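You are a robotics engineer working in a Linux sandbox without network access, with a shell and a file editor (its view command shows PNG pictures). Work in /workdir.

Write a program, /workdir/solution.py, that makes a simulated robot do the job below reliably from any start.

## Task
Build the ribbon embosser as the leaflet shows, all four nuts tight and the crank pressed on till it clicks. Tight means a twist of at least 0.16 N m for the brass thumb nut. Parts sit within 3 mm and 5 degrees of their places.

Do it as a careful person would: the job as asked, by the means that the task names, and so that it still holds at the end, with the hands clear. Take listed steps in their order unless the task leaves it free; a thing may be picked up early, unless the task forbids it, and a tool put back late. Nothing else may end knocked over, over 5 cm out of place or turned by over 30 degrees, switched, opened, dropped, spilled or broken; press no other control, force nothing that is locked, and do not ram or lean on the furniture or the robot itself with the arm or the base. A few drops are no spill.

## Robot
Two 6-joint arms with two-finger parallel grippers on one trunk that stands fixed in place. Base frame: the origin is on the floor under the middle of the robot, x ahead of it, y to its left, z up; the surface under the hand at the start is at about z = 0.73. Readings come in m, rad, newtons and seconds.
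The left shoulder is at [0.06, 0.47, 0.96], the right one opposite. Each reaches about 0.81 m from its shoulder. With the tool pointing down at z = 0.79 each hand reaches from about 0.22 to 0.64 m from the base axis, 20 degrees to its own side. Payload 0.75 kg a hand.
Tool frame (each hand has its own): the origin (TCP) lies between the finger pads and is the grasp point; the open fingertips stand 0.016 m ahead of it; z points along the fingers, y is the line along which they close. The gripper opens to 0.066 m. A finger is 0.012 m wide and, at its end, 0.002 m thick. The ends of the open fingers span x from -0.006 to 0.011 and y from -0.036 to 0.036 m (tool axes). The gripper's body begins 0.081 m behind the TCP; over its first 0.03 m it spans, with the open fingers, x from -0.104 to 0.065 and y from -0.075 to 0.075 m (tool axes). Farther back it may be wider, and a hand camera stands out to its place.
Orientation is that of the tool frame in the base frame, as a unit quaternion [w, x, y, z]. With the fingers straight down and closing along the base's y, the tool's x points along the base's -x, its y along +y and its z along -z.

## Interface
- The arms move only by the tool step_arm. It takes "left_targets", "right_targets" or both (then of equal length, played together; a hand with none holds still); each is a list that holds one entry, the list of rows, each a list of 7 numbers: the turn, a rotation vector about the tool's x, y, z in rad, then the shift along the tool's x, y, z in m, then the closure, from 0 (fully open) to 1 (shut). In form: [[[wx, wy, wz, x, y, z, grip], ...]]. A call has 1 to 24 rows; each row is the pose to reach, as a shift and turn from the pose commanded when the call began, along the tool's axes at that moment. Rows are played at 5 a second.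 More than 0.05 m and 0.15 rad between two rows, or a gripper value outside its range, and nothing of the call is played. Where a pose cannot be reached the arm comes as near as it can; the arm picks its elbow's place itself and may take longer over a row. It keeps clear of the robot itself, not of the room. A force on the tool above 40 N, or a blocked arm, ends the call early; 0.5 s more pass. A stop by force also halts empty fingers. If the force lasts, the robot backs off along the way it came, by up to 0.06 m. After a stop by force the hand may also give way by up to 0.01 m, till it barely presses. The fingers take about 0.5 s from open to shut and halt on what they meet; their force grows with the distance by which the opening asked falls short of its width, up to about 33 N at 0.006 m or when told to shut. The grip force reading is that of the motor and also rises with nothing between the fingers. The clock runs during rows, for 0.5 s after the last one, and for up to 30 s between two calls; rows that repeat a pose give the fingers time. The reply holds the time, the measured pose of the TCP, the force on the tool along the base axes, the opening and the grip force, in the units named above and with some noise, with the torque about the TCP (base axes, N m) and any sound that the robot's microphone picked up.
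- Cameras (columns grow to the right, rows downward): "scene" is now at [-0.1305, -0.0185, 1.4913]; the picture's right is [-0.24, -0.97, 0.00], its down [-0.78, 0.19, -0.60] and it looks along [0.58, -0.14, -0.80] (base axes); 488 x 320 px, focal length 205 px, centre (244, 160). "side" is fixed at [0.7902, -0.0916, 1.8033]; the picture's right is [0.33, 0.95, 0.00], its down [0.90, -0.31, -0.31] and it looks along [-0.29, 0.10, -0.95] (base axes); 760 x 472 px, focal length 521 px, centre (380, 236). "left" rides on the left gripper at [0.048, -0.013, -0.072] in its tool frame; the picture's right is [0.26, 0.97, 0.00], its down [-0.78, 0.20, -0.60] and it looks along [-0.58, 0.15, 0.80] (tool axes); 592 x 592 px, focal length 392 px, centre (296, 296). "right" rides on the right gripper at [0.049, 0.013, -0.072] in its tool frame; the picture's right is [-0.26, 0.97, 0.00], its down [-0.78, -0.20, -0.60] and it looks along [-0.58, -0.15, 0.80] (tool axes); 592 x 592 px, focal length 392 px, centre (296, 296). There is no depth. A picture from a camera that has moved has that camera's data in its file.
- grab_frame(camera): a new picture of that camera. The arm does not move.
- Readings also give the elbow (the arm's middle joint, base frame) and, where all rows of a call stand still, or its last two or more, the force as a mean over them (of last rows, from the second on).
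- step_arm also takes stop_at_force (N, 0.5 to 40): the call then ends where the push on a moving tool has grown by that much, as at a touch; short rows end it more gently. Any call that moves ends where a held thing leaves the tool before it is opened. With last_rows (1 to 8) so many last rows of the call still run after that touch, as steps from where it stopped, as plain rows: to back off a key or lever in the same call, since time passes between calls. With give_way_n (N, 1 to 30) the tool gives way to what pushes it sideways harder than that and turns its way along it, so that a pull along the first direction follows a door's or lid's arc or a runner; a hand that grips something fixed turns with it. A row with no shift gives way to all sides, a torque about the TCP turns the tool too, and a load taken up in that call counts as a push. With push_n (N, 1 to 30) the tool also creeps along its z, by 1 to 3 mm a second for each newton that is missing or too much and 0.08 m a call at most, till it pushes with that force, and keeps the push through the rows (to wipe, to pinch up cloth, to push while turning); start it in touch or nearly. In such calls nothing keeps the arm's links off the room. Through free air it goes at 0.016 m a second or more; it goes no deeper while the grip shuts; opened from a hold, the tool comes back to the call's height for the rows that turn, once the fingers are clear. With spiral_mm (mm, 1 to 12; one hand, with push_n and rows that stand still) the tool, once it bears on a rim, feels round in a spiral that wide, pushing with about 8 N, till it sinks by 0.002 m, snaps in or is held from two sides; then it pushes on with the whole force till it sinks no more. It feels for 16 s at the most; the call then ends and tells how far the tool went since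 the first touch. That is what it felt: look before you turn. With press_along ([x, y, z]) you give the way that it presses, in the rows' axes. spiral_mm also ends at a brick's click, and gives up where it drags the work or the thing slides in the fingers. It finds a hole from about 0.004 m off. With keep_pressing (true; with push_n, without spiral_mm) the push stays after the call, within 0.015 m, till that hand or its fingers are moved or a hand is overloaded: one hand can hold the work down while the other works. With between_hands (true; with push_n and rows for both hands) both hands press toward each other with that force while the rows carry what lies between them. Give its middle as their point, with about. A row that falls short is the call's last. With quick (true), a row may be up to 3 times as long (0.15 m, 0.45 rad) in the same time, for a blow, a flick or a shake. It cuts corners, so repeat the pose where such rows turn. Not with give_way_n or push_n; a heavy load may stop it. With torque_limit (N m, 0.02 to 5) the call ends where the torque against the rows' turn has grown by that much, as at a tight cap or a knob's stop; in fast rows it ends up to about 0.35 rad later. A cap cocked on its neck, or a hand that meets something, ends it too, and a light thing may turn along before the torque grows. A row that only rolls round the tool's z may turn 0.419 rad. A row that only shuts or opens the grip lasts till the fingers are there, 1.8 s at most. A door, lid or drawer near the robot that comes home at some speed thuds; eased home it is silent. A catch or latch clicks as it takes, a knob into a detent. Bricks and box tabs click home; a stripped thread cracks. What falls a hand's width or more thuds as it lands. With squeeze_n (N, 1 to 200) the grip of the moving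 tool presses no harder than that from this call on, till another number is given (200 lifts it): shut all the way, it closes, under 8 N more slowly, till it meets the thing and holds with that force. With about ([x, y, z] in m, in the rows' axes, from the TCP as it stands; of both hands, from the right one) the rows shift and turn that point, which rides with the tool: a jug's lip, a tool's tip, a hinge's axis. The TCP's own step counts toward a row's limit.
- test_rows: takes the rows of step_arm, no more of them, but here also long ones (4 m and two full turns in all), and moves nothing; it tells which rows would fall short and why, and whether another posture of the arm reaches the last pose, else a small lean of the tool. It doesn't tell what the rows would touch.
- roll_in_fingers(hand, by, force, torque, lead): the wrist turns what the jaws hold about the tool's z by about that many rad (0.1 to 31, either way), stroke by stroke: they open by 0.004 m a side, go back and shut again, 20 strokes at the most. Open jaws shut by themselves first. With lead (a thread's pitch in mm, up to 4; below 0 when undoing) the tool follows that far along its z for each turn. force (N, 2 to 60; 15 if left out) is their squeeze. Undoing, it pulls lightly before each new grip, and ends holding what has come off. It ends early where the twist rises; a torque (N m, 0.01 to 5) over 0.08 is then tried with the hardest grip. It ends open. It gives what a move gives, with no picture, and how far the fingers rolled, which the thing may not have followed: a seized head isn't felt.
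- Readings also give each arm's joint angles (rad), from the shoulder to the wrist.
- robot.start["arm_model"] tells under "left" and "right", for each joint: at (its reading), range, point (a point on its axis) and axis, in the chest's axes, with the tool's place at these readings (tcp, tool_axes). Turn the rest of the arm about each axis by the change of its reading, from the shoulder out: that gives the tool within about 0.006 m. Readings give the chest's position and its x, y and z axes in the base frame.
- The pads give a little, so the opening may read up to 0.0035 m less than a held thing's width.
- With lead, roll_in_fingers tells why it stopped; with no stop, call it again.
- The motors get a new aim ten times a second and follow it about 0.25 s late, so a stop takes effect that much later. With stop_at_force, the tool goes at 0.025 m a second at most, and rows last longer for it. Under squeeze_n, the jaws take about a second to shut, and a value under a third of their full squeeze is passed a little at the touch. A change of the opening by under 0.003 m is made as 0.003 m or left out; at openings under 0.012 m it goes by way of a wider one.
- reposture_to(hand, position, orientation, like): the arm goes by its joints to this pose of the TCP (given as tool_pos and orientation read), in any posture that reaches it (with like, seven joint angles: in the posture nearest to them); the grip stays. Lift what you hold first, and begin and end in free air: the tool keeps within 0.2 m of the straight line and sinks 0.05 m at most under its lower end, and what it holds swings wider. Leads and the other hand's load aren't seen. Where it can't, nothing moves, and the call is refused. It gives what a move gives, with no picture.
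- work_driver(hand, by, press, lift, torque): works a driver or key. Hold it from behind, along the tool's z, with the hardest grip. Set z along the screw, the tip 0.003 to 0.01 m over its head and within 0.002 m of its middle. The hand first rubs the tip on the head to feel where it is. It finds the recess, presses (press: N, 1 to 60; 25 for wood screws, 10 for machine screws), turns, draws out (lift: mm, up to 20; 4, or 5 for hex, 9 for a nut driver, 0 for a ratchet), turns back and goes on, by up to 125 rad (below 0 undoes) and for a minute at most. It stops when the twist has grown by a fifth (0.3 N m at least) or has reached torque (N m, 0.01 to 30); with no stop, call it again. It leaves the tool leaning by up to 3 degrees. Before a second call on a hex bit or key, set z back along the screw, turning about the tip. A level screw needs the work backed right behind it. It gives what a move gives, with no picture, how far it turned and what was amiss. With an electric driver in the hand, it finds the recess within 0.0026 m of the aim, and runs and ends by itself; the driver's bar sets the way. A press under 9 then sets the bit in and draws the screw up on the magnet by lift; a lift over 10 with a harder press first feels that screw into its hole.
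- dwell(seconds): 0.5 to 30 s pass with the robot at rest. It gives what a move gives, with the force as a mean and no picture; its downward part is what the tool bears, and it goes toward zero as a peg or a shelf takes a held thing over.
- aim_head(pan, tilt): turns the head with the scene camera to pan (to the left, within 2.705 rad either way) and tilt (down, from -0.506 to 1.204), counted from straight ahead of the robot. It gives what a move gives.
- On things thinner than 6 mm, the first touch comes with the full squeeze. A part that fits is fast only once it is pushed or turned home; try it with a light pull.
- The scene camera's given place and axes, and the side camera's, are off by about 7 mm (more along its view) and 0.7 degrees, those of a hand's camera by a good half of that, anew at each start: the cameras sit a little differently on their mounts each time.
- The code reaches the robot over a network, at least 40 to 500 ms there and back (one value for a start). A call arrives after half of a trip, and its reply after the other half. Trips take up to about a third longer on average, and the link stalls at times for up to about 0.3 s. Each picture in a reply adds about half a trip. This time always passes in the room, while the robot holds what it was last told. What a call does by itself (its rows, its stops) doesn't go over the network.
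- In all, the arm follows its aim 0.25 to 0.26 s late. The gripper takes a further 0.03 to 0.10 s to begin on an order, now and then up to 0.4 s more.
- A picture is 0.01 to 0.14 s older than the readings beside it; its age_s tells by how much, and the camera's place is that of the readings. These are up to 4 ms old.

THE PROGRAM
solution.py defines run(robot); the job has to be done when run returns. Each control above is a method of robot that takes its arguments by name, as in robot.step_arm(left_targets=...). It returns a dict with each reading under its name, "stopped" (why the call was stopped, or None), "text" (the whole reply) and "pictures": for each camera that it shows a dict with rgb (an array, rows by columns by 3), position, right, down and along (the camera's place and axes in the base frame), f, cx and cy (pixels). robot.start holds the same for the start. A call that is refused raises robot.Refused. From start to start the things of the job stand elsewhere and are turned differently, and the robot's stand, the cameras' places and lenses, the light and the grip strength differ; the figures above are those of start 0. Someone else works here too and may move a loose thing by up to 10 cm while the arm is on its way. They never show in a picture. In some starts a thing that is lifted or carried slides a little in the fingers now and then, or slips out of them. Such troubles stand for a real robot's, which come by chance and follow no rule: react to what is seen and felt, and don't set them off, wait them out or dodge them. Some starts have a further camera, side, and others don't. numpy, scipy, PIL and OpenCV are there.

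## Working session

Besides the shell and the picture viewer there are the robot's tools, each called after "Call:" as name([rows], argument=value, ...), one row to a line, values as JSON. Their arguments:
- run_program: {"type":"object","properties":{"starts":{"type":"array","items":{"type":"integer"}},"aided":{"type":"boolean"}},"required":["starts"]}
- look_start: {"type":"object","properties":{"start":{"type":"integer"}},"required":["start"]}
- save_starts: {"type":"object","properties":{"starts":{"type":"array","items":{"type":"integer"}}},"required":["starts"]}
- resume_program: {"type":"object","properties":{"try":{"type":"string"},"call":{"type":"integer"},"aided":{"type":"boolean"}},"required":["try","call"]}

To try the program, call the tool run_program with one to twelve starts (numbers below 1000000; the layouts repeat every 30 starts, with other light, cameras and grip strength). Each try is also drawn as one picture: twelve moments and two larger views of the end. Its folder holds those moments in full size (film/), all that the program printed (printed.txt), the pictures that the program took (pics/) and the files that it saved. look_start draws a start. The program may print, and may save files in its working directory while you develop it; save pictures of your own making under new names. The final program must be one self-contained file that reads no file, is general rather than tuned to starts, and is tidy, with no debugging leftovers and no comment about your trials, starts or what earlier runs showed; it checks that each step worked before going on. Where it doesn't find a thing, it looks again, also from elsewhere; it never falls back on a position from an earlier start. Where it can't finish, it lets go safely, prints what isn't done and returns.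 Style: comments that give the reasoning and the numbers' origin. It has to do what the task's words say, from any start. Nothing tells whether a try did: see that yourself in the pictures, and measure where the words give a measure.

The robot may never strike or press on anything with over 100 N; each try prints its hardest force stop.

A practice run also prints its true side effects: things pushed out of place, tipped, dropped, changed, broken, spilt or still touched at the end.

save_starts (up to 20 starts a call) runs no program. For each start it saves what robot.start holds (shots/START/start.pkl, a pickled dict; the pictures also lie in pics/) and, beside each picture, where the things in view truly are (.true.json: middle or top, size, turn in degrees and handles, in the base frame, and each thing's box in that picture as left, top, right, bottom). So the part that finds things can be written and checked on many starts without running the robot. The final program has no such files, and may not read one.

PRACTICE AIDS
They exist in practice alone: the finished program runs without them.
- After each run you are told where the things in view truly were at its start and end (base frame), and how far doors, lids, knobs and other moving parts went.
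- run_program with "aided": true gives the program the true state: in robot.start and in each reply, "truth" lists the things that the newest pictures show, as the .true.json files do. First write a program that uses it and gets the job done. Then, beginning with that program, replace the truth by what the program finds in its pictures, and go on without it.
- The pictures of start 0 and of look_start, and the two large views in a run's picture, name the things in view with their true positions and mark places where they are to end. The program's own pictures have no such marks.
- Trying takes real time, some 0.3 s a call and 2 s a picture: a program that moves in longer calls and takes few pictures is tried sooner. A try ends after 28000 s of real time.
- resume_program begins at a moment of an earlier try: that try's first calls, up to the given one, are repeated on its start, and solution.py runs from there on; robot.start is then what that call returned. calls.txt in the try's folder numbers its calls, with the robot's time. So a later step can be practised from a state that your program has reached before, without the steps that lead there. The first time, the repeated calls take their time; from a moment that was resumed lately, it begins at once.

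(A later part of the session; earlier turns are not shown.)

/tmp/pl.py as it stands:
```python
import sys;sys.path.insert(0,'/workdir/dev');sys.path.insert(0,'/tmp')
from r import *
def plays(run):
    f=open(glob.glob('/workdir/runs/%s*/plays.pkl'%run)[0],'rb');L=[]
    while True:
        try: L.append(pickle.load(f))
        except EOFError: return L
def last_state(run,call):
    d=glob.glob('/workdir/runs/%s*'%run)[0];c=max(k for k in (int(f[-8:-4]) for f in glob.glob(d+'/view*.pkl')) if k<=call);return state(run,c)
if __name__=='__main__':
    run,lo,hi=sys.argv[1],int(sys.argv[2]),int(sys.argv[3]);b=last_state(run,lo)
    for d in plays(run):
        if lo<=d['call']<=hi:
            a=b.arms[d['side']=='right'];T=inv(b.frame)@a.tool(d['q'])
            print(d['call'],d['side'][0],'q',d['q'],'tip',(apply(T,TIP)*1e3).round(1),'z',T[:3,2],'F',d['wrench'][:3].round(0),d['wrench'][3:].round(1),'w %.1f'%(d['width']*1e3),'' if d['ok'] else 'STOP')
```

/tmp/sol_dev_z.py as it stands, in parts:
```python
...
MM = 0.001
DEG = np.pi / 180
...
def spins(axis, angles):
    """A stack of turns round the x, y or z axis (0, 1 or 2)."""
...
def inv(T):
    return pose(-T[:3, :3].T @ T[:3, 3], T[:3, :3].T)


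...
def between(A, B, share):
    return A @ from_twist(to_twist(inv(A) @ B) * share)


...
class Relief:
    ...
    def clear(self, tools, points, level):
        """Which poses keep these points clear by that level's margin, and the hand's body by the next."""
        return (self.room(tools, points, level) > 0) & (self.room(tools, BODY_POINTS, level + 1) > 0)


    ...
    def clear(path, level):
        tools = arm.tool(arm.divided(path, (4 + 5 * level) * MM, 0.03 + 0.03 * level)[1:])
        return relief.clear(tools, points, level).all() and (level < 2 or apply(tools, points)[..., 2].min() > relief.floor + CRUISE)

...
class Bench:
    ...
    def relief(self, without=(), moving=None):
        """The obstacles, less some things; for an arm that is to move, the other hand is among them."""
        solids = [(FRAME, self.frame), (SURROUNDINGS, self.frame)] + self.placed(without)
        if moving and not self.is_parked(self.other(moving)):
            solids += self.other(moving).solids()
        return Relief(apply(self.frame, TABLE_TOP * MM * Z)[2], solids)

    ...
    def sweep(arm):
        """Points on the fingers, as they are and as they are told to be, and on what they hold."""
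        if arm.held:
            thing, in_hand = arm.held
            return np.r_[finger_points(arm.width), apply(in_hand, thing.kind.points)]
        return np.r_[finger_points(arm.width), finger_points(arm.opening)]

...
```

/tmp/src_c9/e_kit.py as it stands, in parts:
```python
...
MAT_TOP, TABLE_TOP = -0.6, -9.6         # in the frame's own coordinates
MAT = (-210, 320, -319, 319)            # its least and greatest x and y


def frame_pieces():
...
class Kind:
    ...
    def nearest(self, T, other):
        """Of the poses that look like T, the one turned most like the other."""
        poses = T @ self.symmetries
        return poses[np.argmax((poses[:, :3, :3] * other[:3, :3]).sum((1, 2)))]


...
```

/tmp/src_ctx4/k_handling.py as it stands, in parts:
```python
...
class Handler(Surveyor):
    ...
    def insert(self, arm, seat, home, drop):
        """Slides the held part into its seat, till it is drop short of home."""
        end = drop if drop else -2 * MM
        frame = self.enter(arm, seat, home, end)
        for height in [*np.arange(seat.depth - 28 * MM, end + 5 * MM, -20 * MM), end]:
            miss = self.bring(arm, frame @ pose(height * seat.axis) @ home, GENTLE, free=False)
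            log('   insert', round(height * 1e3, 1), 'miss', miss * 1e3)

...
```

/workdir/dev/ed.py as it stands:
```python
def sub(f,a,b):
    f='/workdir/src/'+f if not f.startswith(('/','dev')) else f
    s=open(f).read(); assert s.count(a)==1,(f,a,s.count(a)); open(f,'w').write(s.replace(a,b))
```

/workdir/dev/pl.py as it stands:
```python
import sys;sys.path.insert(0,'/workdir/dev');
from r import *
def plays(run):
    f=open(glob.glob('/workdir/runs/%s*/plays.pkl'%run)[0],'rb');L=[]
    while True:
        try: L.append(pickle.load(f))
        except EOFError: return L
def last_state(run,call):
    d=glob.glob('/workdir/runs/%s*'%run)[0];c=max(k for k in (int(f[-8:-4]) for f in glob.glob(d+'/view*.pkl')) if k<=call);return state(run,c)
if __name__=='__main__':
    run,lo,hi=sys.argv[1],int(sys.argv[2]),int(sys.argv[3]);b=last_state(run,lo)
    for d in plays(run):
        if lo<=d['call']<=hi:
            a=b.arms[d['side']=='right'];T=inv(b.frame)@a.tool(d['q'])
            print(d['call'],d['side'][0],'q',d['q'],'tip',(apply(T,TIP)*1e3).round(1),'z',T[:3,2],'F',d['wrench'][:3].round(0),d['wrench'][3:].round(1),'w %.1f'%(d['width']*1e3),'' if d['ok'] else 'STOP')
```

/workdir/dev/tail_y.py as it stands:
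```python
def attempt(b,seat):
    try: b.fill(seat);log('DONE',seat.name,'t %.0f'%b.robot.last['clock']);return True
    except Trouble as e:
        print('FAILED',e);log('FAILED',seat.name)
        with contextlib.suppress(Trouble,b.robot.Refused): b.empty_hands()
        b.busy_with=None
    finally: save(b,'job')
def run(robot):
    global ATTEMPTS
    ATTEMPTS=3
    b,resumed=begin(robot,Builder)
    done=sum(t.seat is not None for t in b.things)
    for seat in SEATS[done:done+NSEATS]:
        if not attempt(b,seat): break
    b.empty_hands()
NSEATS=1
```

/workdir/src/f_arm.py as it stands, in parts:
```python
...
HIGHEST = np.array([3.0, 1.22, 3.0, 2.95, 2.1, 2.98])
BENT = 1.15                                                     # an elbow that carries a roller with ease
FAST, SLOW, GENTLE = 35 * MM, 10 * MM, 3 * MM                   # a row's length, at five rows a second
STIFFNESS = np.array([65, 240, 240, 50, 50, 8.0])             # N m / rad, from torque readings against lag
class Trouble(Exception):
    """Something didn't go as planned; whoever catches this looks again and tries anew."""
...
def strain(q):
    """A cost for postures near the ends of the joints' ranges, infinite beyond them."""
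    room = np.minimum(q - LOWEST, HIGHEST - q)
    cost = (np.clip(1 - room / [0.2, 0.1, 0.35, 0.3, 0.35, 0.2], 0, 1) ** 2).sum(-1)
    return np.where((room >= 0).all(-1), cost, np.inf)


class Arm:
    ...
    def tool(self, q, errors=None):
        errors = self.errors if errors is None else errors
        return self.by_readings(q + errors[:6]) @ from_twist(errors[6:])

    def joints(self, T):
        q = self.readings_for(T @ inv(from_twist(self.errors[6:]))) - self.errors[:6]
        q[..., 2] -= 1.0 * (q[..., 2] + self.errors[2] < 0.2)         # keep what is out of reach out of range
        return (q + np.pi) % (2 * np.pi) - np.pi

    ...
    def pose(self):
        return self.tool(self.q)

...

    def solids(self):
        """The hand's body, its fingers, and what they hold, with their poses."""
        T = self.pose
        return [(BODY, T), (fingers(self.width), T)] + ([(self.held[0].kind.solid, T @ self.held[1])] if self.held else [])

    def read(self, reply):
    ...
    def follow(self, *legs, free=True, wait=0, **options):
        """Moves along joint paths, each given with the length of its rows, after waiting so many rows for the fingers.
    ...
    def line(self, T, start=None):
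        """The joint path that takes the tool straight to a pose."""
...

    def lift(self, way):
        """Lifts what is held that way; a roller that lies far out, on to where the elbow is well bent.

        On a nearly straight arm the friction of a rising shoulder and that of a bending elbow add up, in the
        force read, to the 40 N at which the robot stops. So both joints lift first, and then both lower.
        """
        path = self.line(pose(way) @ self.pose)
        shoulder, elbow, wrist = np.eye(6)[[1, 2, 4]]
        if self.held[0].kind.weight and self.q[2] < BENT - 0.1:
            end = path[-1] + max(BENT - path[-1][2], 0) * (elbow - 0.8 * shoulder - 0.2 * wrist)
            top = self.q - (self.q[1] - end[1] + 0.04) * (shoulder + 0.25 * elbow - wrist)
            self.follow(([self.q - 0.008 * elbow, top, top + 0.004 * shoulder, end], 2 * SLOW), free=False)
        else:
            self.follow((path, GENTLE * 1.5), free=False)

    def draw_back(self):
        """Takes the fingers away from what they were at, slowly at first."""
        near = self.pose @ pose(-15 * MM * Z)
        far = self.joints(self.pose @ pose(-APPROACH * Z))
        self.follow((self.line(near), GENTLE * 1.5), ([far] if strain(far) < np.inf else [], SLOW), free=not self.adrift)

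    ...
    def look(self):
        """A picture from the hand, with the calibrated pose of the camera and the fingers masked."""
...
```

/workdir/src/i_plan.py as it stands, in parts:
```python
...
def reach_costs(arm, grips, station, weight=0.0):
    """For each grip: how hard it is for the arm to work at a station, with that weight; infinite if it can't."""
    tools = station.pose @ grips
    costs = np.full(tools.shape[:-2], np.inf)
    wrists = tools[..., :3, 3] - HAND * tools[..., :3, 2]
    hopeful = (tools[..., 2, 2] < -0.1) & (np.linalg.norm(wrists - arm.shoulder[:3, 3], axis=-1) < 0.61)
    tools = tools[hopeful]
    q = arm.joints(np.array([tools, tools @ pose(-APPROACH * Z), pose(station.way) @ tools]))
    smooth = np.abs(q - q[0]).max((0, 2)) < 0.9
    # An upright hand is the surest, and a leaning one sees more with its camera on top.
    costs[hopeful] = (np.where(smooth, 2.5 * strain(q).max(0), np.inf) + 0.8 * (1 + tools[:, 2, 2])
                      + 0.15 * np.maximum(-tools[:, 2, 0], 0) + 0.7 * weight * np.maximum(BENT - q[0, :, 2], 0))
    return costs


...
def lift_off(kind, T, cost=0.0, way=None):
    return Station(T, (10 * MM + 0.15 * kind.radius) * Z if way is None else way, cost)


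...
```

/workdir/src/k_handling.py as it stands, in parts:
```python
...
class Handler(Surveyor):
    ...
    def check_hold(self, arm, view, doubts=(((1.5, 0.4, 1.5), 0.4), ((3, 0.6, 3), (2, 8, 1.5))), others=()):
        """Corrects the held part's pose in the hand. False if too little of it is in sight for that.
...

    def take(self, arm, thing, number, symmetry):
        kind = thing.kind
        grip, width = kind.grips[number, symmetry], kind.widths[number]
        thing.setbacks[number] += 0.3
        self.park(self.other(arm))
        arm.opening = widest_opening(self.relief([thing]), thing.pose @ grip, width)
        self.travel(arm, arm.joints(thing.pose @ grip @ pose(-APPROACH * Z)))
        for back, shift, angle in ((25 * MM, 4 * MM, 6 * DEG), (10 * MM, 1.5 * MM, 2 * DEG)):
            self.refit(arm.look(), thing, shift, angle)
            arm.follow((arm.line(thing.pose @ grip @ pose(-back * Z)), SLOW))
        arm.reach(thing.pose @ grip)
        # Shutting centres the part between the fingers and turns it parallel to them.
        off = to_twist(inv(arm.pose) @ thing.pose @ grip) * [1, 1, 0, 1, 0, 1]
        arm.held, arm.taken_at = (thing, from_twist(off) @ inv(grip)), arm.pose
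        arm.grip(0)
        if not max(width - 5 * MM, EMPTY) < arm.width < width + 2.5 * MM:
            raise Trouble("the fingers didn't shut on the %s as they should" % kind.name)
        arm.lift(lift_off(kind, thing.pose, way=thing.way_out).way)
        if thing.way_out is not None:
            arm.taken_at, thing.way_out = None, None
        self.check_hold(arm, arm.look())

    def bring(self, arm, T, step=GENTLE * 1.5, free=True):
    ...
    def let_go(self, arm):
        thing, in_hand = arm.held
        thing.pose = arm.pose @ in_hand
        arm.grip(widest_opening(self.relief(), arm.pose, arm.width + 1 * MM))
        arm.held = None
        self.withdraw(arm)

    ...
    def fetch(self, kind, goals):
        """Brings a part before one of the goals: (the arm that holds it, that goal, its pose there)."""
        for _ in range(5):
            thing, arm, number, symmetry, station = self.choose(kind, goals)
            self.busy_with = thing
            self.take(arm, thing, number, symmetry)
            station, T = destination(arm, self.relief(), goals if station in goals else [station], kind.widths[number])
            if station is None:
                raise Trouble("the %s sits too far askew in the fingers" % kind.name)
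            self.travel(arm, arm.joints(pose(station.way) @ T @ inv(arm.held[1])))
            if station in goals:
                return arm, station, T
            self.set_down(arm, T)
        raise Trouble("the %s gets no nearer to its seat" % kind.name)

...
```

View /tmp/a.png

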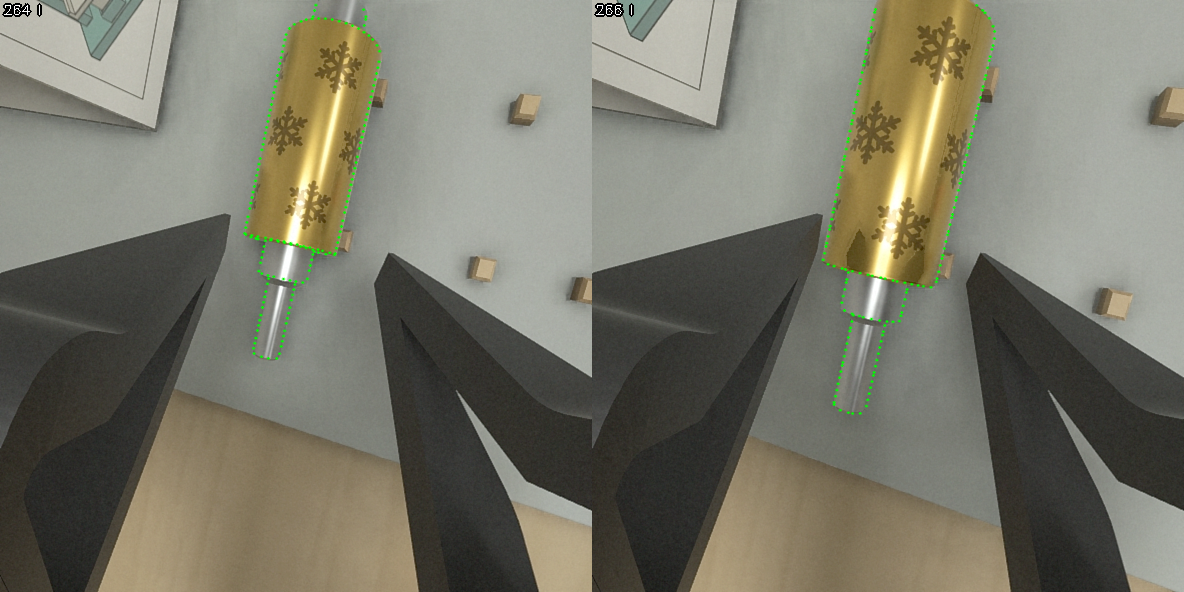

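```bash
cd /workdir; export OMP_NUM_THREADS=1; grep -h "PLAN black plain" runs/03[14]*/log.txt | head -13; python3 - <<'EOF'
import sys,re;sys.path.insert(0,'dev')
from ed import sub
s=open('src/f_arm.py').read()
i=s.index('    def lift(');j=s.index('    def draw_back(')
open('src/f_arm.py','w').write(s[:i]+s[j:])
sub('f_arm.py','''BENT = 1.15                                                     # an elbow that carries a roller with ease
''','')
sub('f_arm.py','''    def solids(self):''','''    def overload(self, point, weight):
        """By how many N m a weight at that point is more than the shoulder can raise; it can still hold and lower it.

        The shoulder's friction grows with the load, and stalls it with the brass roller 0.68 m out.
        """
        return np.maximum(weight * np.linalg.norm((point - self.shoulder[:3, 3])[..., :2], axis=-1) - 3.33, 0)

    def solids(self):''')
sub('i_plan.py','''                      + 0.15 * np.maximum(-tools[:, 2, 0], 0) + 0.7 * weight * np.maximum(BENT - q[0, :, 2], 0))
''','''                      + 0.15 * np.maximum(-tools[:, 2, 0], 0))
    # With a load on a nearly straight arm, the joints' friction reads as the 40 N at which the robot stops.
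    costs[hopeful] += 0.7 * weight * np.maximum(1.15 - q[0, :, 2], 0) + 10 * arm.overload(station.pose[:3, 3], weight)
''')
sub('k_handling.py','''    def take(self, arm, thing, number, symmetry):
        kind''','''    def grasp(self, arm, thing, number, symmetry):
        kind''')
sub('k_handling.py','''        arm.lift(lift_off(kind, thing.pose, way=thing.way_out).way)
        if thing.way_out is not None:
            arm.taken_at, thing.way_out = None, None
        self.check_hold(arm, arm.look())
''','''
    def lift(self, arm):
        thing = arm.held[0]
        arm.follow((arm.line(pose(lift_off(thing.kind, thing.pose, way=thing.way_out).way) @ arm.pose), GENTLE * 1.5), free=False)
        if thing.way_out is not None:
            arm.taken_at, thing.way_out = None, None
        self.check_hold(arm, arm.look())

    def swing_in(self, arm):
        """Moves a grasped roller that is too far out to be lifted into the nearer cradle, which is empty by then.

        The shoulder holds still: the elbow takes the roller over the pegs, and the hand swings round the roller's axis.
        """
        thing, in_hand = arm.held
        start, path = arm.pose @ in_hand, []
        end = thing.kind.nearest(self.frame @ NEAR_CRADLE, start)
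        for share, height in ((0, 8), *((share, 17) for share in np.linspace(0, 1, 9)), (1, 7), (1, -1)):
            q = arm.joints(pose(height * MM * Z) @ between(start, end, share) @ spins(1, np.arange(-50, 50, 0.1) * DEG) @ inv(in_hand))
            path.append(q[np.argmin(np.abs(q[:, 1] - arm.q[1]) + 0.02 * q[:, 2] + np.isinf(strain(q)))])
        path = np.array(path)
        if np.abs(path[:, 1] - arm.q[1]).max() > 0.01 or not self.relief().clear(arm.tool(path[:-1]), self.sweep(arm), 0).all():
            raise Trouble("the %s can't be drawn nearer" % thing.kind.name)
        path[:, 1], arm.push[1] = arm.q[1], 0
        arm.follow((path, GENTLE * 2), free=False)
        self.let_go(arm)
        thing.pose, thing.setbacks = end, 0 * thing.setbacks
''')
sub('k_handling.py','''            self.take(arm, thing, number, symmetry)
''','''            self.grasp(arm, thing, number, symmetry)
            if thing.way_out is None and arm.overload(thing.middle, kind.weight):
                self.swing_in(arm)
                continue
            self.lift(arm)
''')
sub('e_kit.py','''# its least and greatest x and y
''','''# its least and greatest x and y
NEAR_CRADLE = pose(np.array([-7, 211.5, 16.2]) * MM)      # four pegs on the mat, between which the black roller comes
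''')
EOF
dev/build.sh dev/hooks.py dev/tail_b.py dev/tail_y.py; grep -n "\.take(" src/*.py
```

```text
149 PLAN black plain roller [ -5.57 211.89  15.54] left grip 25 goal 1
141 PLAN black plain roller [ -5.56 212.64  15.8 ] left grip 25 goal 1
131 PLAN black plain roller [ -5.73 211.72  15.45] left grip 25 goal 0
145 PLAN black plain roller [ -5.14 212.22  14.95] left grip 25 goal 0
135 PLAN black plain roller [ -7.66 212.42  14.79] left grip 28 goal 1
139 PLAN black plain roller [ -6.15 211.74  15.29] left grip 25 goal 1
166 PLAN black plain roller [ -7.15 211.58  16.54] left grip 25 goal 1
143 PLAN black plain roller [ -6.82 211.86  15.5 ] left grip 25 goal 1
130 PLAN black plain roller [ -5.87 212.17  14.86] left grip 25 goal 0
164 PLAN black plain roller [ -5.88 211.81  15.15] left grip 19 [-140.    206.     16.13]
180 PLAN black plain roller [-140.    206.     16.13] right grip 25 goal 0
143 PLAN black plain roller [ -5.27 212.29  16.12] left grip 25 goal 1
171 PLAN black plain roller [ -4.13 179.45  15.97] left grip 27 goal 0
built 2558 lines
src/c_view.py:207:    merit = maps.take(index).mean(1)
src/g_room.py:26:        return (self.height if heights is None else heights).take(cells[..., 1] * self.SHAPE[1] + cells[..., 0]) * MM
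src/j_survey.py:151:                merit = maps.take((direction * maps.shape[1] + v) * maps.shape[2] + u).sum(1) / (len(points) + 15)
```

Call:
resume_program(try="034_start357", call=261)

```text
start 357: the program ran to its end; ended at 706 s after 60 calls; force stops 0; side effects: none; picture: runs/040_start357/film.png
truly, at the start (base frame, m): white lower bearing middle [0.578, 0.168, 0.746], turned 66.0 degrees; black middle bearing middle [0.35, 0.087, 0.756], turned 110.0 degrees; blue upper bearing middle [0.44, -0.319, 0.752], turned -73.0 degrees; red buffer spring middle [0.504, 0.055, 0.749], turned 40.0 degrees; bridge bar middle [0.461, -0.071, 0.744], turned 4.0 degrees; feed table middle [0.672, -0.529, 0.748], turned -178.0 degrees; white lower bearing middle [0.497, 0.143, 0.746], turned -122.0 degrees; black middle bearing middle [0.389, -0.127, 0.756], turned 103.0 degrees; blue upper bearing middle [0.442, 0.122, 0.752], turned -139.0 degrees; red buffer spring middle [0.493, -0.439, 0.749], turned 8.0 degrees; bridge bar middle [0.383, -0.024, 0.744], turned -45.0 degrees; feed table middle [0.657, -0.383, 0.764], turned 7.0 degrees; black plain roller middle [0.551, 0.062, 0.756], turned 0.0 degrees; brass pattern roller middle [0.636, 0.051, 0.756], turned 0.0 degrees; brass thumb nut middle [0.353, -0.273, 0.745], turned -176.0 degrees; brass thumb nut middle [0.352, -0.378, 0.745], turned 169.0 degrees
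truly, at the end (base frame, m): blue upper bearing middle [0.44, -0.319, 0.752], turned -73.0 degrees; red buffer spring middle [0.504, 0.055, 0.749], turned 40.0 degrees; bridge bar middle [0.461, -0.071, 0.744], turned 4.0 degrees; feed table middle [0.672, -0.529, 0.748], turned -178.0 degrees; black middle bearing middle [0.558, -0.088, 0.796], turned 90.0 degrees; blue upper bearing middle [0.386, 0.122, 0.752], turned -133.0 degrees; red buffer spring middle [0.493, -0.439, 0.749], turned 8.0 degrees; bridge bar middle [0.383, -0.024, 0.744], turned -45.0 degrees; feed table middle [0.657, -0.383, 0.764], turned 6.0 degrees; black plain roller middle [0.558, -0.15, 0.778], turned 0.0 degrees; brass pattern roller middle [0.557, -0.16, 0.812], turned 180.0 degrees; brass thumb nut middle [0.353, -0.273, 0.745], turned -176.0 degrees; brass thumb nut middle [0.352, -0.378, 0.745], turned 169.0 degrees; brass thumb nut middle [0.511, -0.294, 0.745], turned 150.0 degrees; brass thumb nut middle [0.424, -0.203, 0.745], turned -51.0 degrees; embosser crank middle [0.553, -0.369, 0.75], turned 0.0 degrees
```

```bash
cd /workdir; export OMP_NUM_THREADS=1; python3 dev/pl.py 040 265 322 | cut -c1-150; grep -v "find" runs/040*/log.txt | cut -c1-200; grep "find refit" runs/040*/log.txt
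```

```text
265 l q [-0.51  1.03  0.95 -0.46  0.61 -1.68] tip [ 71.4 240.6  32.8] z [ 0.33 -0.49 -0.8 ] F [-14.   9.   3.] [-0.1 -0.2  0.1] w 40.0 
267 l q [-0.52  1.09  0.87 -0.45  0.63 -1.71] tip [ 74.6 231.7  19.9] z [ 0.32 -0.5  -0.81] F [-16.   8.   4.] [-0.1 -0.2  0.1] w 40.0 
268 l q [-0.53  1.14  0.8  -0.43  0.65 -1.73] tip [ 78.2 225.9  11.2] z [ 0.32 -0.49 -0.81] F [-15.   9.   6.] [ 0.   0.3 -0.1] w 40.0 
269 l q [-0.52  1.14  0.8  -0.42  0.64 -1.74] tip [ 80.7 227.   12.2] z [ 0.33 -0.49 -0.81] F [-15.   9.   5.] [-0.3 -0.2  0. ] w 33.3 
271 l q [-0.52  1.14  0.75 -0.55  1.11 -1.93] tip [ -5.  222.9  15.8] z [-0.09 -0.5  -0.86] F [11. -5. -4.] [ 0.3  0.2 -0.1] w 33.3 
272 l q [-0.52  1.14  0.75 -0.55  1.11 -1.93] tip [ -5.2 222.3  16.5] z [-0.09 -0.5  -0.86] F [-1.  1. -2.] [ 0.1 -0.1 -0. ] w 54.4 
273 l q [-0.47  1.02  0.84 -0.55  1.16 -1.9 ] tip [ -0.7 252.5  58.6] z [-0.1  -0.5  -0.86] F [ 18. -10.  -6.] [-0.2 -0.2  0.2] w 54.4 
274 l q [-0.66  0.81  1.21 -0.18  0.68 -2.07] tip [-19.6 224.6  58.1] z [ 0.24 -0.34 -0.91] F [ 14. -10.  -6.] [ 0.1  0.3 -0. ] w 46.4 
276 l q [-0.66  0.9   1.13 -0.18  0.67 -2.08] tip [ -7.3 215.8  35. ] z [ 0.25 -0.34 -0.9 ] F [-11.   8.   4.] [ 0.2  0.2 -0.1] w 46.4 
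278 l q [-0.66  0.95  1.09 -0.18  0.67 -2.09] tip [ -5.2 211.6  18.5] z [ 0.25 -0.34 -0.91] F [-12.  10.   4.] [-0.2 -0.1  0.1] w 46.4 
279 l q [-0.66  0.98  1.05 -0.17  0.68 -2.09] tip [ -3.  207.7   8.7] z [ 0.24 -0.34 -0.91] F [-9.  8.  3.] [-0.1 -0.   0. ] w 46.4 
280 l q [-0.66  0.98  1.05 -0.17  0.67 -2.09] tip [ -2.9 207.7   8.7] z [ 0.25 -0.34 -0.91] F [-12.   9.   3.] [-0.4 -0.2  0.1] w 33.3 
281 l q [-0.66  0.94  1.04 -0.16  0.72 -2.1 ] tip [ -3.4 207.3  31.8] z [ 0.24 -0.34 -0.91] F [  4.  -2. -12.] [-0.2 -0.2  0.1] w 33.3 
285 l q [-1.    0.76  1.37  0.41  0.75  2.41] tip [-137.1  182.8   39.2] z [ 0.36 -0.07 -0.93] F [-7. 10.  0.] [0.2 0.2 0.2] w 33.3 
287 l q [-1.    0.79  1.39  0.43  0.71  2.39] tip [-139.9  187.4   14.5] z [ 0.36 -0.06 -0.93] F [-1.  0.  1.] [0.2 0.2 0.2] w 33.3 
288 l q [-1.    0.81  1.38  0.43  0.7   2.38] tip [-137.7  185.5    9.1] z [ 0.36 -0.07 -0.93] F [-8. 10.  3.] [0.2 0.2 0.2] w 33.3 
289 l q [-1.    0.82  1.37  0.44  0.7   2.38] tip [-136.1  183.7    9.5] z [ 0.36 -0.07 -0.93] F [-3.  6.  2.] [-0.   0.1 -0. ] w 54.4 
290 l q [-1.03  0.68  1.45  0.42  0.78  2.38] tip [-156.4  189.5   58.4] z [ 0.36 -0.06 -0.93] F [  7. -12.  -6.] [-0.2 -0.1 -0.2] w 54.4 
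292 l q [-0.05 -0.36  2.03  0.01  1.45 -0.06] tip [-248.8  609.6  276.4] z [-0. -0. -1.] F [ 8. -1.  3.] [ 0.1  0.1 -0. ] w 54.4 
294 r q [ 0.95  0.76  1.29  0.06  0.7  -1.73] tip [-152.8  172.3   60.5] z [ 0.19  0.34 -0.92] F [-7. -9.  2.] [-0.2  0.1  0. ] w 39.7 
296 r q [ 0.94  0.84  1.23  0.07  0.68 -1.74] tip [-142.1  175.3   32.4] z [ 0.19  0.33 -0.92] F [ -8. -10.   3.] [-0.  -0.1  0. ] w 39.7 
298 r q [ 0.94  0.88  1.19  0.07  0.68 -1.74] tip [-139.3  179.9   18.9] z [ 0.19  0.33 -0.93] F [ -8. -11.   4.] [-0.1  0.1  0. ] w 39.7 
299 r q [ 0.94  0.91  1.16  0.06  0.66 -1.73] tip [-136.3  186.7   10.9] z [ 0.2   0.34 -0.92] F [2. 2. 2.] [-0.2  0.2 -0. ] w 39.7 
300 r q [ 0.94  0.91  1.17  0.06  0.66 -1.73] tip [-138.4  185.4    9.3] z [ 0.2   0.33 -0.92] F [2. 3. 2.] [-0.1 -0.   0.1] w 39.7 
301 r q [ 0.94  0.91  1.17  0.06  0.66 -1.72] tip [-138.6  185.1    8.9] z [ 0.2   0.33 -0.92] F [-1. -1.  3.] [ 0.3  0.  -0. ] w 33.3 
302 r q [ 0.95  0.87  1.17  0.05  0.7  -1.72] tip [-137.9  186.2   33.3] z [ 0.2   0.33 -0.92] F [  8.  12. -11.] [ 0.2 -0.  -0. ] w 33.3 
304 r q [ 0.69  0.65  1.29 -0.46  0.82 -0.64] tip [  5.8   2.1 126.7] z [ 0.52 -0.   -0.86] F [-10.  -7.  -2.] [-0.   0.2 -0.2] w 33.3 
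306 r q [ 0.69  0.66  1.31 -0.46  0.8  -0.63] tip [  4.    0.9 115.9] z [ 0.51 -0.   -0.86] F [-2. -1. -0.] [ 0.1 -0.1  0.1] w 33.3 
308 r q [ 0.69  0.67  1.31 -0.46  0.8  -0.63] tip [  3.8   0.3 112.6] z [ 0.51 -0.   -0.86] F [-11.  -9.  -3.] [ 0. -0.  0.] w 33.3 
309 r q [ 0.69  0.67  1.31 -0.46  0.79 -0.64] tip [  5.4   1.2 111.9] z [ 0.51  0.   -0.86] F [-4. -4. -0.] [ 0.  -0.1  0.1] w 33.3 
310 r q [ 0.69  0.68  1.31 -0.47  0.8  -0.62] tip [  3.4  -1.5 107.8] z [ 0.5  -0.01 -0.86] F [ 1.  1. -1.] [0.2 0.1 0. ] w 33.3 
311 r q [ 0.69  0.67  1.32 -0.46  0.8  -0.63] tip [  2.   -1.2 107.1] z [ 0.5  -0.01 -0.87] F [-2. -1. -4.] [ 0.1  0.1 -0. ] w 33.3 
312 r q [ 0.69  0.68  1.31 -0.47  0.78 -0.62] tip [  3.4   1.2 104.2] z [ 0.51 -0.   -0.86] F [-4. -3.  0.] [-0.   0.2 -0.1] w 33.3 
313 r q [ 0.69  0.68  1.31 -0.47  0.79 -0.62] tip [  2.3   0.8 103.1] z [ 0.5  -0.01 -0.86] F [-2. -2. -2.] [ 0.1 -0.1  0.1] w 33.3 
314 r q [ 0.69  0.69  1.32 -0.47  0.8  -0.61] tip [-0.4 -1.5 95.6] z [ 0.49 -0.02 -0.87] F [3. 1. 0.] [0.2 0.1 0. ] w 33.3 
315 r q [ 0.69  0.7   1.32 -0.49  0.77 -0.6 ] tip [ 3.   1.  93.3] z [ 0.51 -0.01 -0.86] F [2. 2. 0.] [-0.1  0.2 -0.2] w 33.3 
316 r q [ 0.69  0.73  1.33 -0.51  0.74 -0.57] tip [ 3.   0.9 76.3] z [ 0.51 -0.01 -0.86] F [1. 2. 2.] [-0.1  0.2 -0.2] w 33.3 
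317 r q [ 0.69  0.75  1.33 -0.53  0.71 -0.55] tip [ 3.8  1.4 66.1] z [ 0.51 -0.01 -0.86] F [3. 3. 2.] [ 0.   0.2 -0.1] w 33.3 
318 r q [ 0.69  0.75  1.33 -0.52  0.71 -0.55] tip [ 3.4  1.6 65.6] z [ 0.51 -0.01 -0.86] F [-0. -0. -0.] [-0. -0.  0.] w 54.4 
319 r q [ 0.73  0.61  1.43 -0.51  0.78 -0.55] tip [-25.9   1.3 108.3] z [ 0.5  -0.01 -0.87] F [12. 10. -5.] [ 0.1 -0.2  0.2] w 54.4 
321 r q [ 0.03 -0.36  2.03  0.01  1.47  0.01] tip [-251.  -309.8  277.4] z [ 0. -0. -1.] F [8. 1. 2.] [-0.1 -0.2  0. ] w 54.4 
261 PLAN brass pattern roller [ 79.03 210.61  14.09] left grip 17 [-141.72  186.99   16.13]
269   grip width 33.3 force 33.3 miss [ 1.04  1.19 -0.15] lean 36
273 PLAN brass pattern roller [ -7.   209.51  16.2 ] left grip 19 [-141.72  186.99   16.13]
280   grip width 33.3 force 33.1 miss [0.09 1.05 0.07] lean 25
288    bring [-140.53  185.83   15.73] miss [-1.2   1.16 -1.6 ] [-7.7 10.   2.8]
290 PLAN brass pattern roller [-140.    186.     16.13] right grip 31 goal 0
301   grip width 33.3 force 32.5 miss [ 0.48  0.14 -0.26] lean 23
304 FETCHED goal 0 drop 0.0 q [ 0.69  0.74  1.34 -0.52  0.71 -0.56]
312    bring [  0.     1.12 110.17] miss [ 0.06 -1.09 -2.37] [-3.8 -3.4  0.5]
313    press [ 0.   0.  -2.5] tip [  2.28   0.84 103.1 ] w 33.3 [-2.1 -1.5 -1.5] [ 0.11 -0.09  0.06]
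314    press [ 0.  0. -5.] tip [-0.45 -1.48 95.62] w 33.3 [2.8 1.2 0. ] [0.17 0.08 0.05]
315    bring [-0.44  0.96 99.3 ] miss [ 0.51 -0.92 -0.99] [1.8 2.5 0.2]
316    bring [-0.41  0.87 82.28] miss [ 0.48 -0.84 -1.97] [1.  1.9 1.7]
317    bring [ 0.36  1.3  72.06] miss [-0.27 -1.28 -1.75] [2.7 2.8 2.3]
320  HOME? 0.72 n 297 [-0.7   0.65  0.46] [-1.   -0.04 -0.66]
320 DONE brass roller t 700
320 SAVED job 320
264   find refit score 0.68 n 335 shift [-0.96  0.58  0.87] turn [ 0.02 -0.   -0.  ]
266   find refit score 0.65 n 298 shift [ 0.08 -0.37  0.09] turn [-0.  0.  0.]
275   find refit score 0.59 n 323 shift [ 1.49 -1.38 -1.13] turn [ 0.04 -0.    0.12]
277   find refit score 0.65 n 346 shift [-0.06 -0.14 -0.32] turn [-0.    0.    0.07]
295   find refit score 0.72 n 295 shift [ 1.76 -4.7  -0.52] turn [ 0.02  0.06 -0.3 ]
297   find refit score 0.69 n 344 shift [ 0.28  0.03 -0.06] turn [0.02 0.04 0.06]
```

```bash
cd /workdir; export OMP_NUM_THREADS=1; sed -i 's/(1, 7), (1, -1)):/(1, 7), (1, -2.5)):/' src/k_handling.py; echo /workdir/runs/034_start330/state_job_991.pkl > dev/resume.txt; sed -i 's/^NSEATS=.*/NSEATS=3/' dev/tail_y.py; dev/build.sh dev/hooks.py dev/tail_b.py dev/tail_y.py
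```

```text
built 2558 lines
```

Call:
resume_program(try="034_start330", call=991)

```text
start 330: the program ran to its end; ended at 2634 s after 114 calls; force stops 0; side effects: none; picture: runs/041_start330/film.png
truly, at the start (base frame, m): white lower bearing middle [0.371, 0.243, 0.746], turned -80.0 degrees; black middle bearing middle [0.404, 0.342, 0.742], turned 154.0 degrees; blue upper bearing middle [0.454, 0.139, 0.752], turned -11.0 degrees; red buffer spring middle [0.377, 0.113, 0.749], turned -141.0 degrees; bridge bar middle [0.529, -0.128, 0.744], turned 164.0 degrees; feed table middle [0.607, -0.377, 0.755], turned 92.0 degrees; white lower bearing middle [0.508, 0.213, 0.746], turned -84.0 degrees; black middle bearing middle [0.454, 0.306, 0.756], turned -100.0 degrees; blue upper bearing middle [0.511, 0.336, 0.747], turned -110.0 degrees; red buffer spring middle [0.358, -0.195, 0.749], turned -10.0 degrees; bridge bar middle [0.536, -0.323, 0.744], turned 8.0 degrees; feed table middle [0.677, -0.366, 0.748], turned 159.0 degrees; black plain roller middle [0.551, 0.212, 0.756], turned 0.0 degrees; brass pattern roller middle [0.636, 0.201, 0.756], turned 0.0 degrees; brass thumb nut middle [0.389, 0.008, 0.745], turned -83.0 degrees; brass thumb nut middle [0.398, -0.268, 0.745], turned 88.0 degrees
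truly, at the end (base frame, m): white lower bearing middle [0.558, -0.062, 0.772], turned -90.0 degrees; black middle bearing middle [0.558, -0.063, 0.796], turned 89.0 degrees; blue upper bearing middle [0.558, 0.062, 0.826], turned 90.0 degrees; red buffer spring middle [0.558, 0.063, 0.838], turned 23.0 degrees; bridge bar middle [0.558, -0.061, 0.853], turned 90.0 degrees; feed table middle [0.604, 0.0, 0.776], turned 91.0 degrees; white lower bearing middle [0.558, 0.062, 0.772], turned -90.0 degrees; black middle bearing middle [0.558, 0.062, 0.796], turned 90.0 degrees; blue upper bearing middle [0.558, -0.062, 0.826], turned -91.0 degrees; red buffer spring middle [0.558, -0.062, 0.838], turned -145.0 degrees; bridge bar middle [0.559, 0.061, 0.853], turned 90.0 degrees; feed table middle [0.512, -0.001, 0.776], turned -91.0 degrees; black plain roller middle [0.558, 0.0, 0.778], turned 0.0 degrees; brass pattern roller middle [0.558, -0.01, 0.812], turned 179.0 degrees; brass thumb nut middle [0.582, 0.062, 0.865], turned -25.0 degrees; brass thumb nut middle [0.534, -0.062, 0.865], turned 156.0 degrees
```

```bash
cd /workdir; grep -v "find" runs/041*/log.txt | cut -c1-200 | tail -70
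```

```text
991 PLAN feed table [  49.72 -376.6    20.37] right grip 378 goal 5
998   grip width 10.9 force 30.8 miss [ 1.28  0.46 -1.12] lean 52
1002 FETCHED goal 5 drop 4.500000000000001 q [ 0.46  1.2   0.88  1.41  0.78 -0.37]
1006  WATCH [ 4.83  4.36 20.68] lean [  4.35 -18.21] yaw -0.1
1008  WATCH [-3.44 -0.11 16.71] lean [  5.19 -18.19] yaw 0.1
1010    bring [46.47  0.59 26.99] miss [-1.57  0.62 -1.07] [-0.6 -1.7  3.2]
1011    bring [46.27 -0.06 20.19] miss [ 0.13 -0.24  0.91] [-13.8  -6.    6.7]
1012    bring [46.39  0.4  18.51] miss [-0.79  0.1  -1.91] [-10.1  -3.6   7. ]
1013  WATCH [0.14 0.45 5.96] lean [  5.01 -18.71] yaw 0.3
1016 SIDESTEP -3.0
1019  HOME? 0.76 n 225 [ 0.95 -7.5   2.65] [15.2   0.27 -0.01]
1022  HOME? 0.77 n 300 [ 0.84 -7.6   2.59] [14.97  0.2  -0.12]
1024  HOME? 0.73 n 195 [ 1.52 -6.89  3.03] [15.    0.06 -0.1 ]
1026  HOME? 0.68 n 184 [ 0.01 -7.03  2.04] [15.11  0.13  0.06]
1032 POISE feed table right [ 0.27  0.89 -0.36]
1035  HOME? 0.59 n 119 [-2.87 -3.56  2.51] [3.23 0.05 0.34]
1037  HOME? 0.83 n 193 [ 0.44 -0.11 -0.58] [-0.64  0.15  0.35]
1037 DONE far feed table t 2479
1037 SAVED job 1037
1039 MAT [560.42  -3.   740.93] False
1039 PLAN feed table [ 117.97 -370.46    9.99] right grip 61 goal 0
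1047   grip width 11.5 force 30.9 miss [-0.31 -0.01 -1.08] lean 60
1052 FETCHED goal 0 drop 4.500000000000001 q [0.69 0.81 1.63 2.25 0.48 1.77]
1056  WATCH [-2.41 -4.48 22.07] lean [-6.28  7.14] yaw 0.4
1058  WATCH [ 0.42 -2.27 18.82] lean [-6.52  7.21] yaw 0.4
1060    bring [-46.07  -0.51  24.94] miss [ 1.17 -0.7  -1.73] [-5.3 -4.9  4.3]
1061    bring [-45.58  -0.55  22.08] miss [-0.81  0.86 -0.99] [-6.1 -6.   6.2]
1062    bring [-45.41  -0.28  19.28] miss [-0.19 -0.22 -2.68] [-5.9 -5.4  5.5]
1063  WATCH [ 0.8  -0.17  6.57] lean [-6.8   6.96] yaw 0.7
1066  HOME? 0.86 n 431 [ 0.29 -0.22 -0.54] [ 0.33 -0.33 -1.15]
1066 DONE near feed table t 2541
1066 SAVED job 1066
1066 PLAN crank [   1.06 -218.25   10.4 ] right grip 12 goal 5
1074   grip width 20.4 force 31.2 miss [-0.06 -0.94 -0.36] lean 20
1077 FETCHED goal 5 drop 1.0 q [0.51 0.93 0.93 0.24 0.93 1.87]
1083    bring [   0.46 -115.66   71.99] miss [0.03 2.75 0.44] [-15.5 -10.    0. ]
1084    press [ 0.   2.5 -0. ] tip [  40.82 -130.36   78.51] w 20.4 [-3.4 -3.  -3. ] [-0.04 -0.29 -0.06]
1085    bring [   0.59 -102.12   72.7 ] miss [-0.1   2.01 -0.27] [-18.5 -10.8   1.8]
1086   grip width 21.3 force 5.7 miss [ 1.32 -0.62  0.83] lean 25
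1087    st [   4.59 -125.68   27.01] w 21.6 tw 0.02 d -8
1093  HOME? 0.71 n 376 [-1.81 -2.33 -1.9 ] [ 5.29  2.96 -0.56]
1098   TEXT step_arm None ['heard: snap']
1098   grip width 53.5 force 31.0 miss [0.92 4.74 0.58] lean 55
1099    press [ 0.  0. -0.] tip [-14.57 -77.47  67.4 ] w 52.9 [-1.  -1.5 -0.7] [-0.11  0.02 -0.22]
1103  HOME? 0.67 n 275 [-2.54  0.05  0.13] [-0.97  2.95 -1.52]
1103 DONE crank t 2624
1103 SAVED job 1103
```

```bash
cd /workdir && cp -r src /tmp/src_c11 && cat dev/build.sh && dev/build.sh && wc solution.py && python3 -c "import ast;ast.parse(open('solution.py').read())" && ls dev runs | head -120
```

```text
#!/bin/sh
# dev/build.sh [tail] -> solution.py
cd /workdir; cat src/*.py "$@" > solution.py; python3 -m py_compile solution.py && echo built $(wc -l < solution.py) lines
built 2433 lines
  2433  17328 132644 solution.py
dev:
b3.pkl
build.sh
cr1.py
ed.py
found0.pkl
found103.pkl
found137.pkl
found170.pkl
found206.pkl
found22.pkl
found238.pkl
found249.pkl
found27.pkl
found35.pkl
found66.pkl
fstat.py
h1.pkl
hand.py
hooks.py
insstat.py
lg.sh
lib0.py
load1.py
load2.py
lr.sh
mkres.py
mont.py
nutstat.py
nutstat2.py
pl.py
plot.py
r.py
resume.txt
shapes.py
smoke.py
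sprstat.py
stiff.py
stuck1.py
sv.py
t_all.py
t_col.py
t_cov.py
t_d2.py
t_dbg.py
t_det.py
t_far.py
t_far2.py
t_far3.py
t_mat.py
t_miss.py
t_ov.py
t_plan.py
t_plan2.py
t_sur.py
t_tab.py
tabstat.py
tail_a.py
tail_b.py
tail_c.py
tail_e.py
tail_f.py
tail_x.py
tail_y.py
tail_z.py
util.py
v1.py
v2.py
v3.py
v4.py
v5.py

runs:
002_start1
004_start0
005_start24
006_start24
007_start24
008_start24
009_start24
009_start34
009_start64
009_start94
010_start24
010_start33
011_start24
011_start64
012_start24
013_start0
013_start22
013_start27
014_start24
015_start24
016_start24
017_start24
018_start24
019_start24
020_start24
021_start24
022_start24
023_start103
023_start137
023_start170
023_start206
023_start238
023_start249
023_start35
023_start66
024_start24
025_start24
026_start24
027_start24
028_start24
029_start24
030_start24
031_start300
031_start302
031_start305
031_start306
031_start313
```

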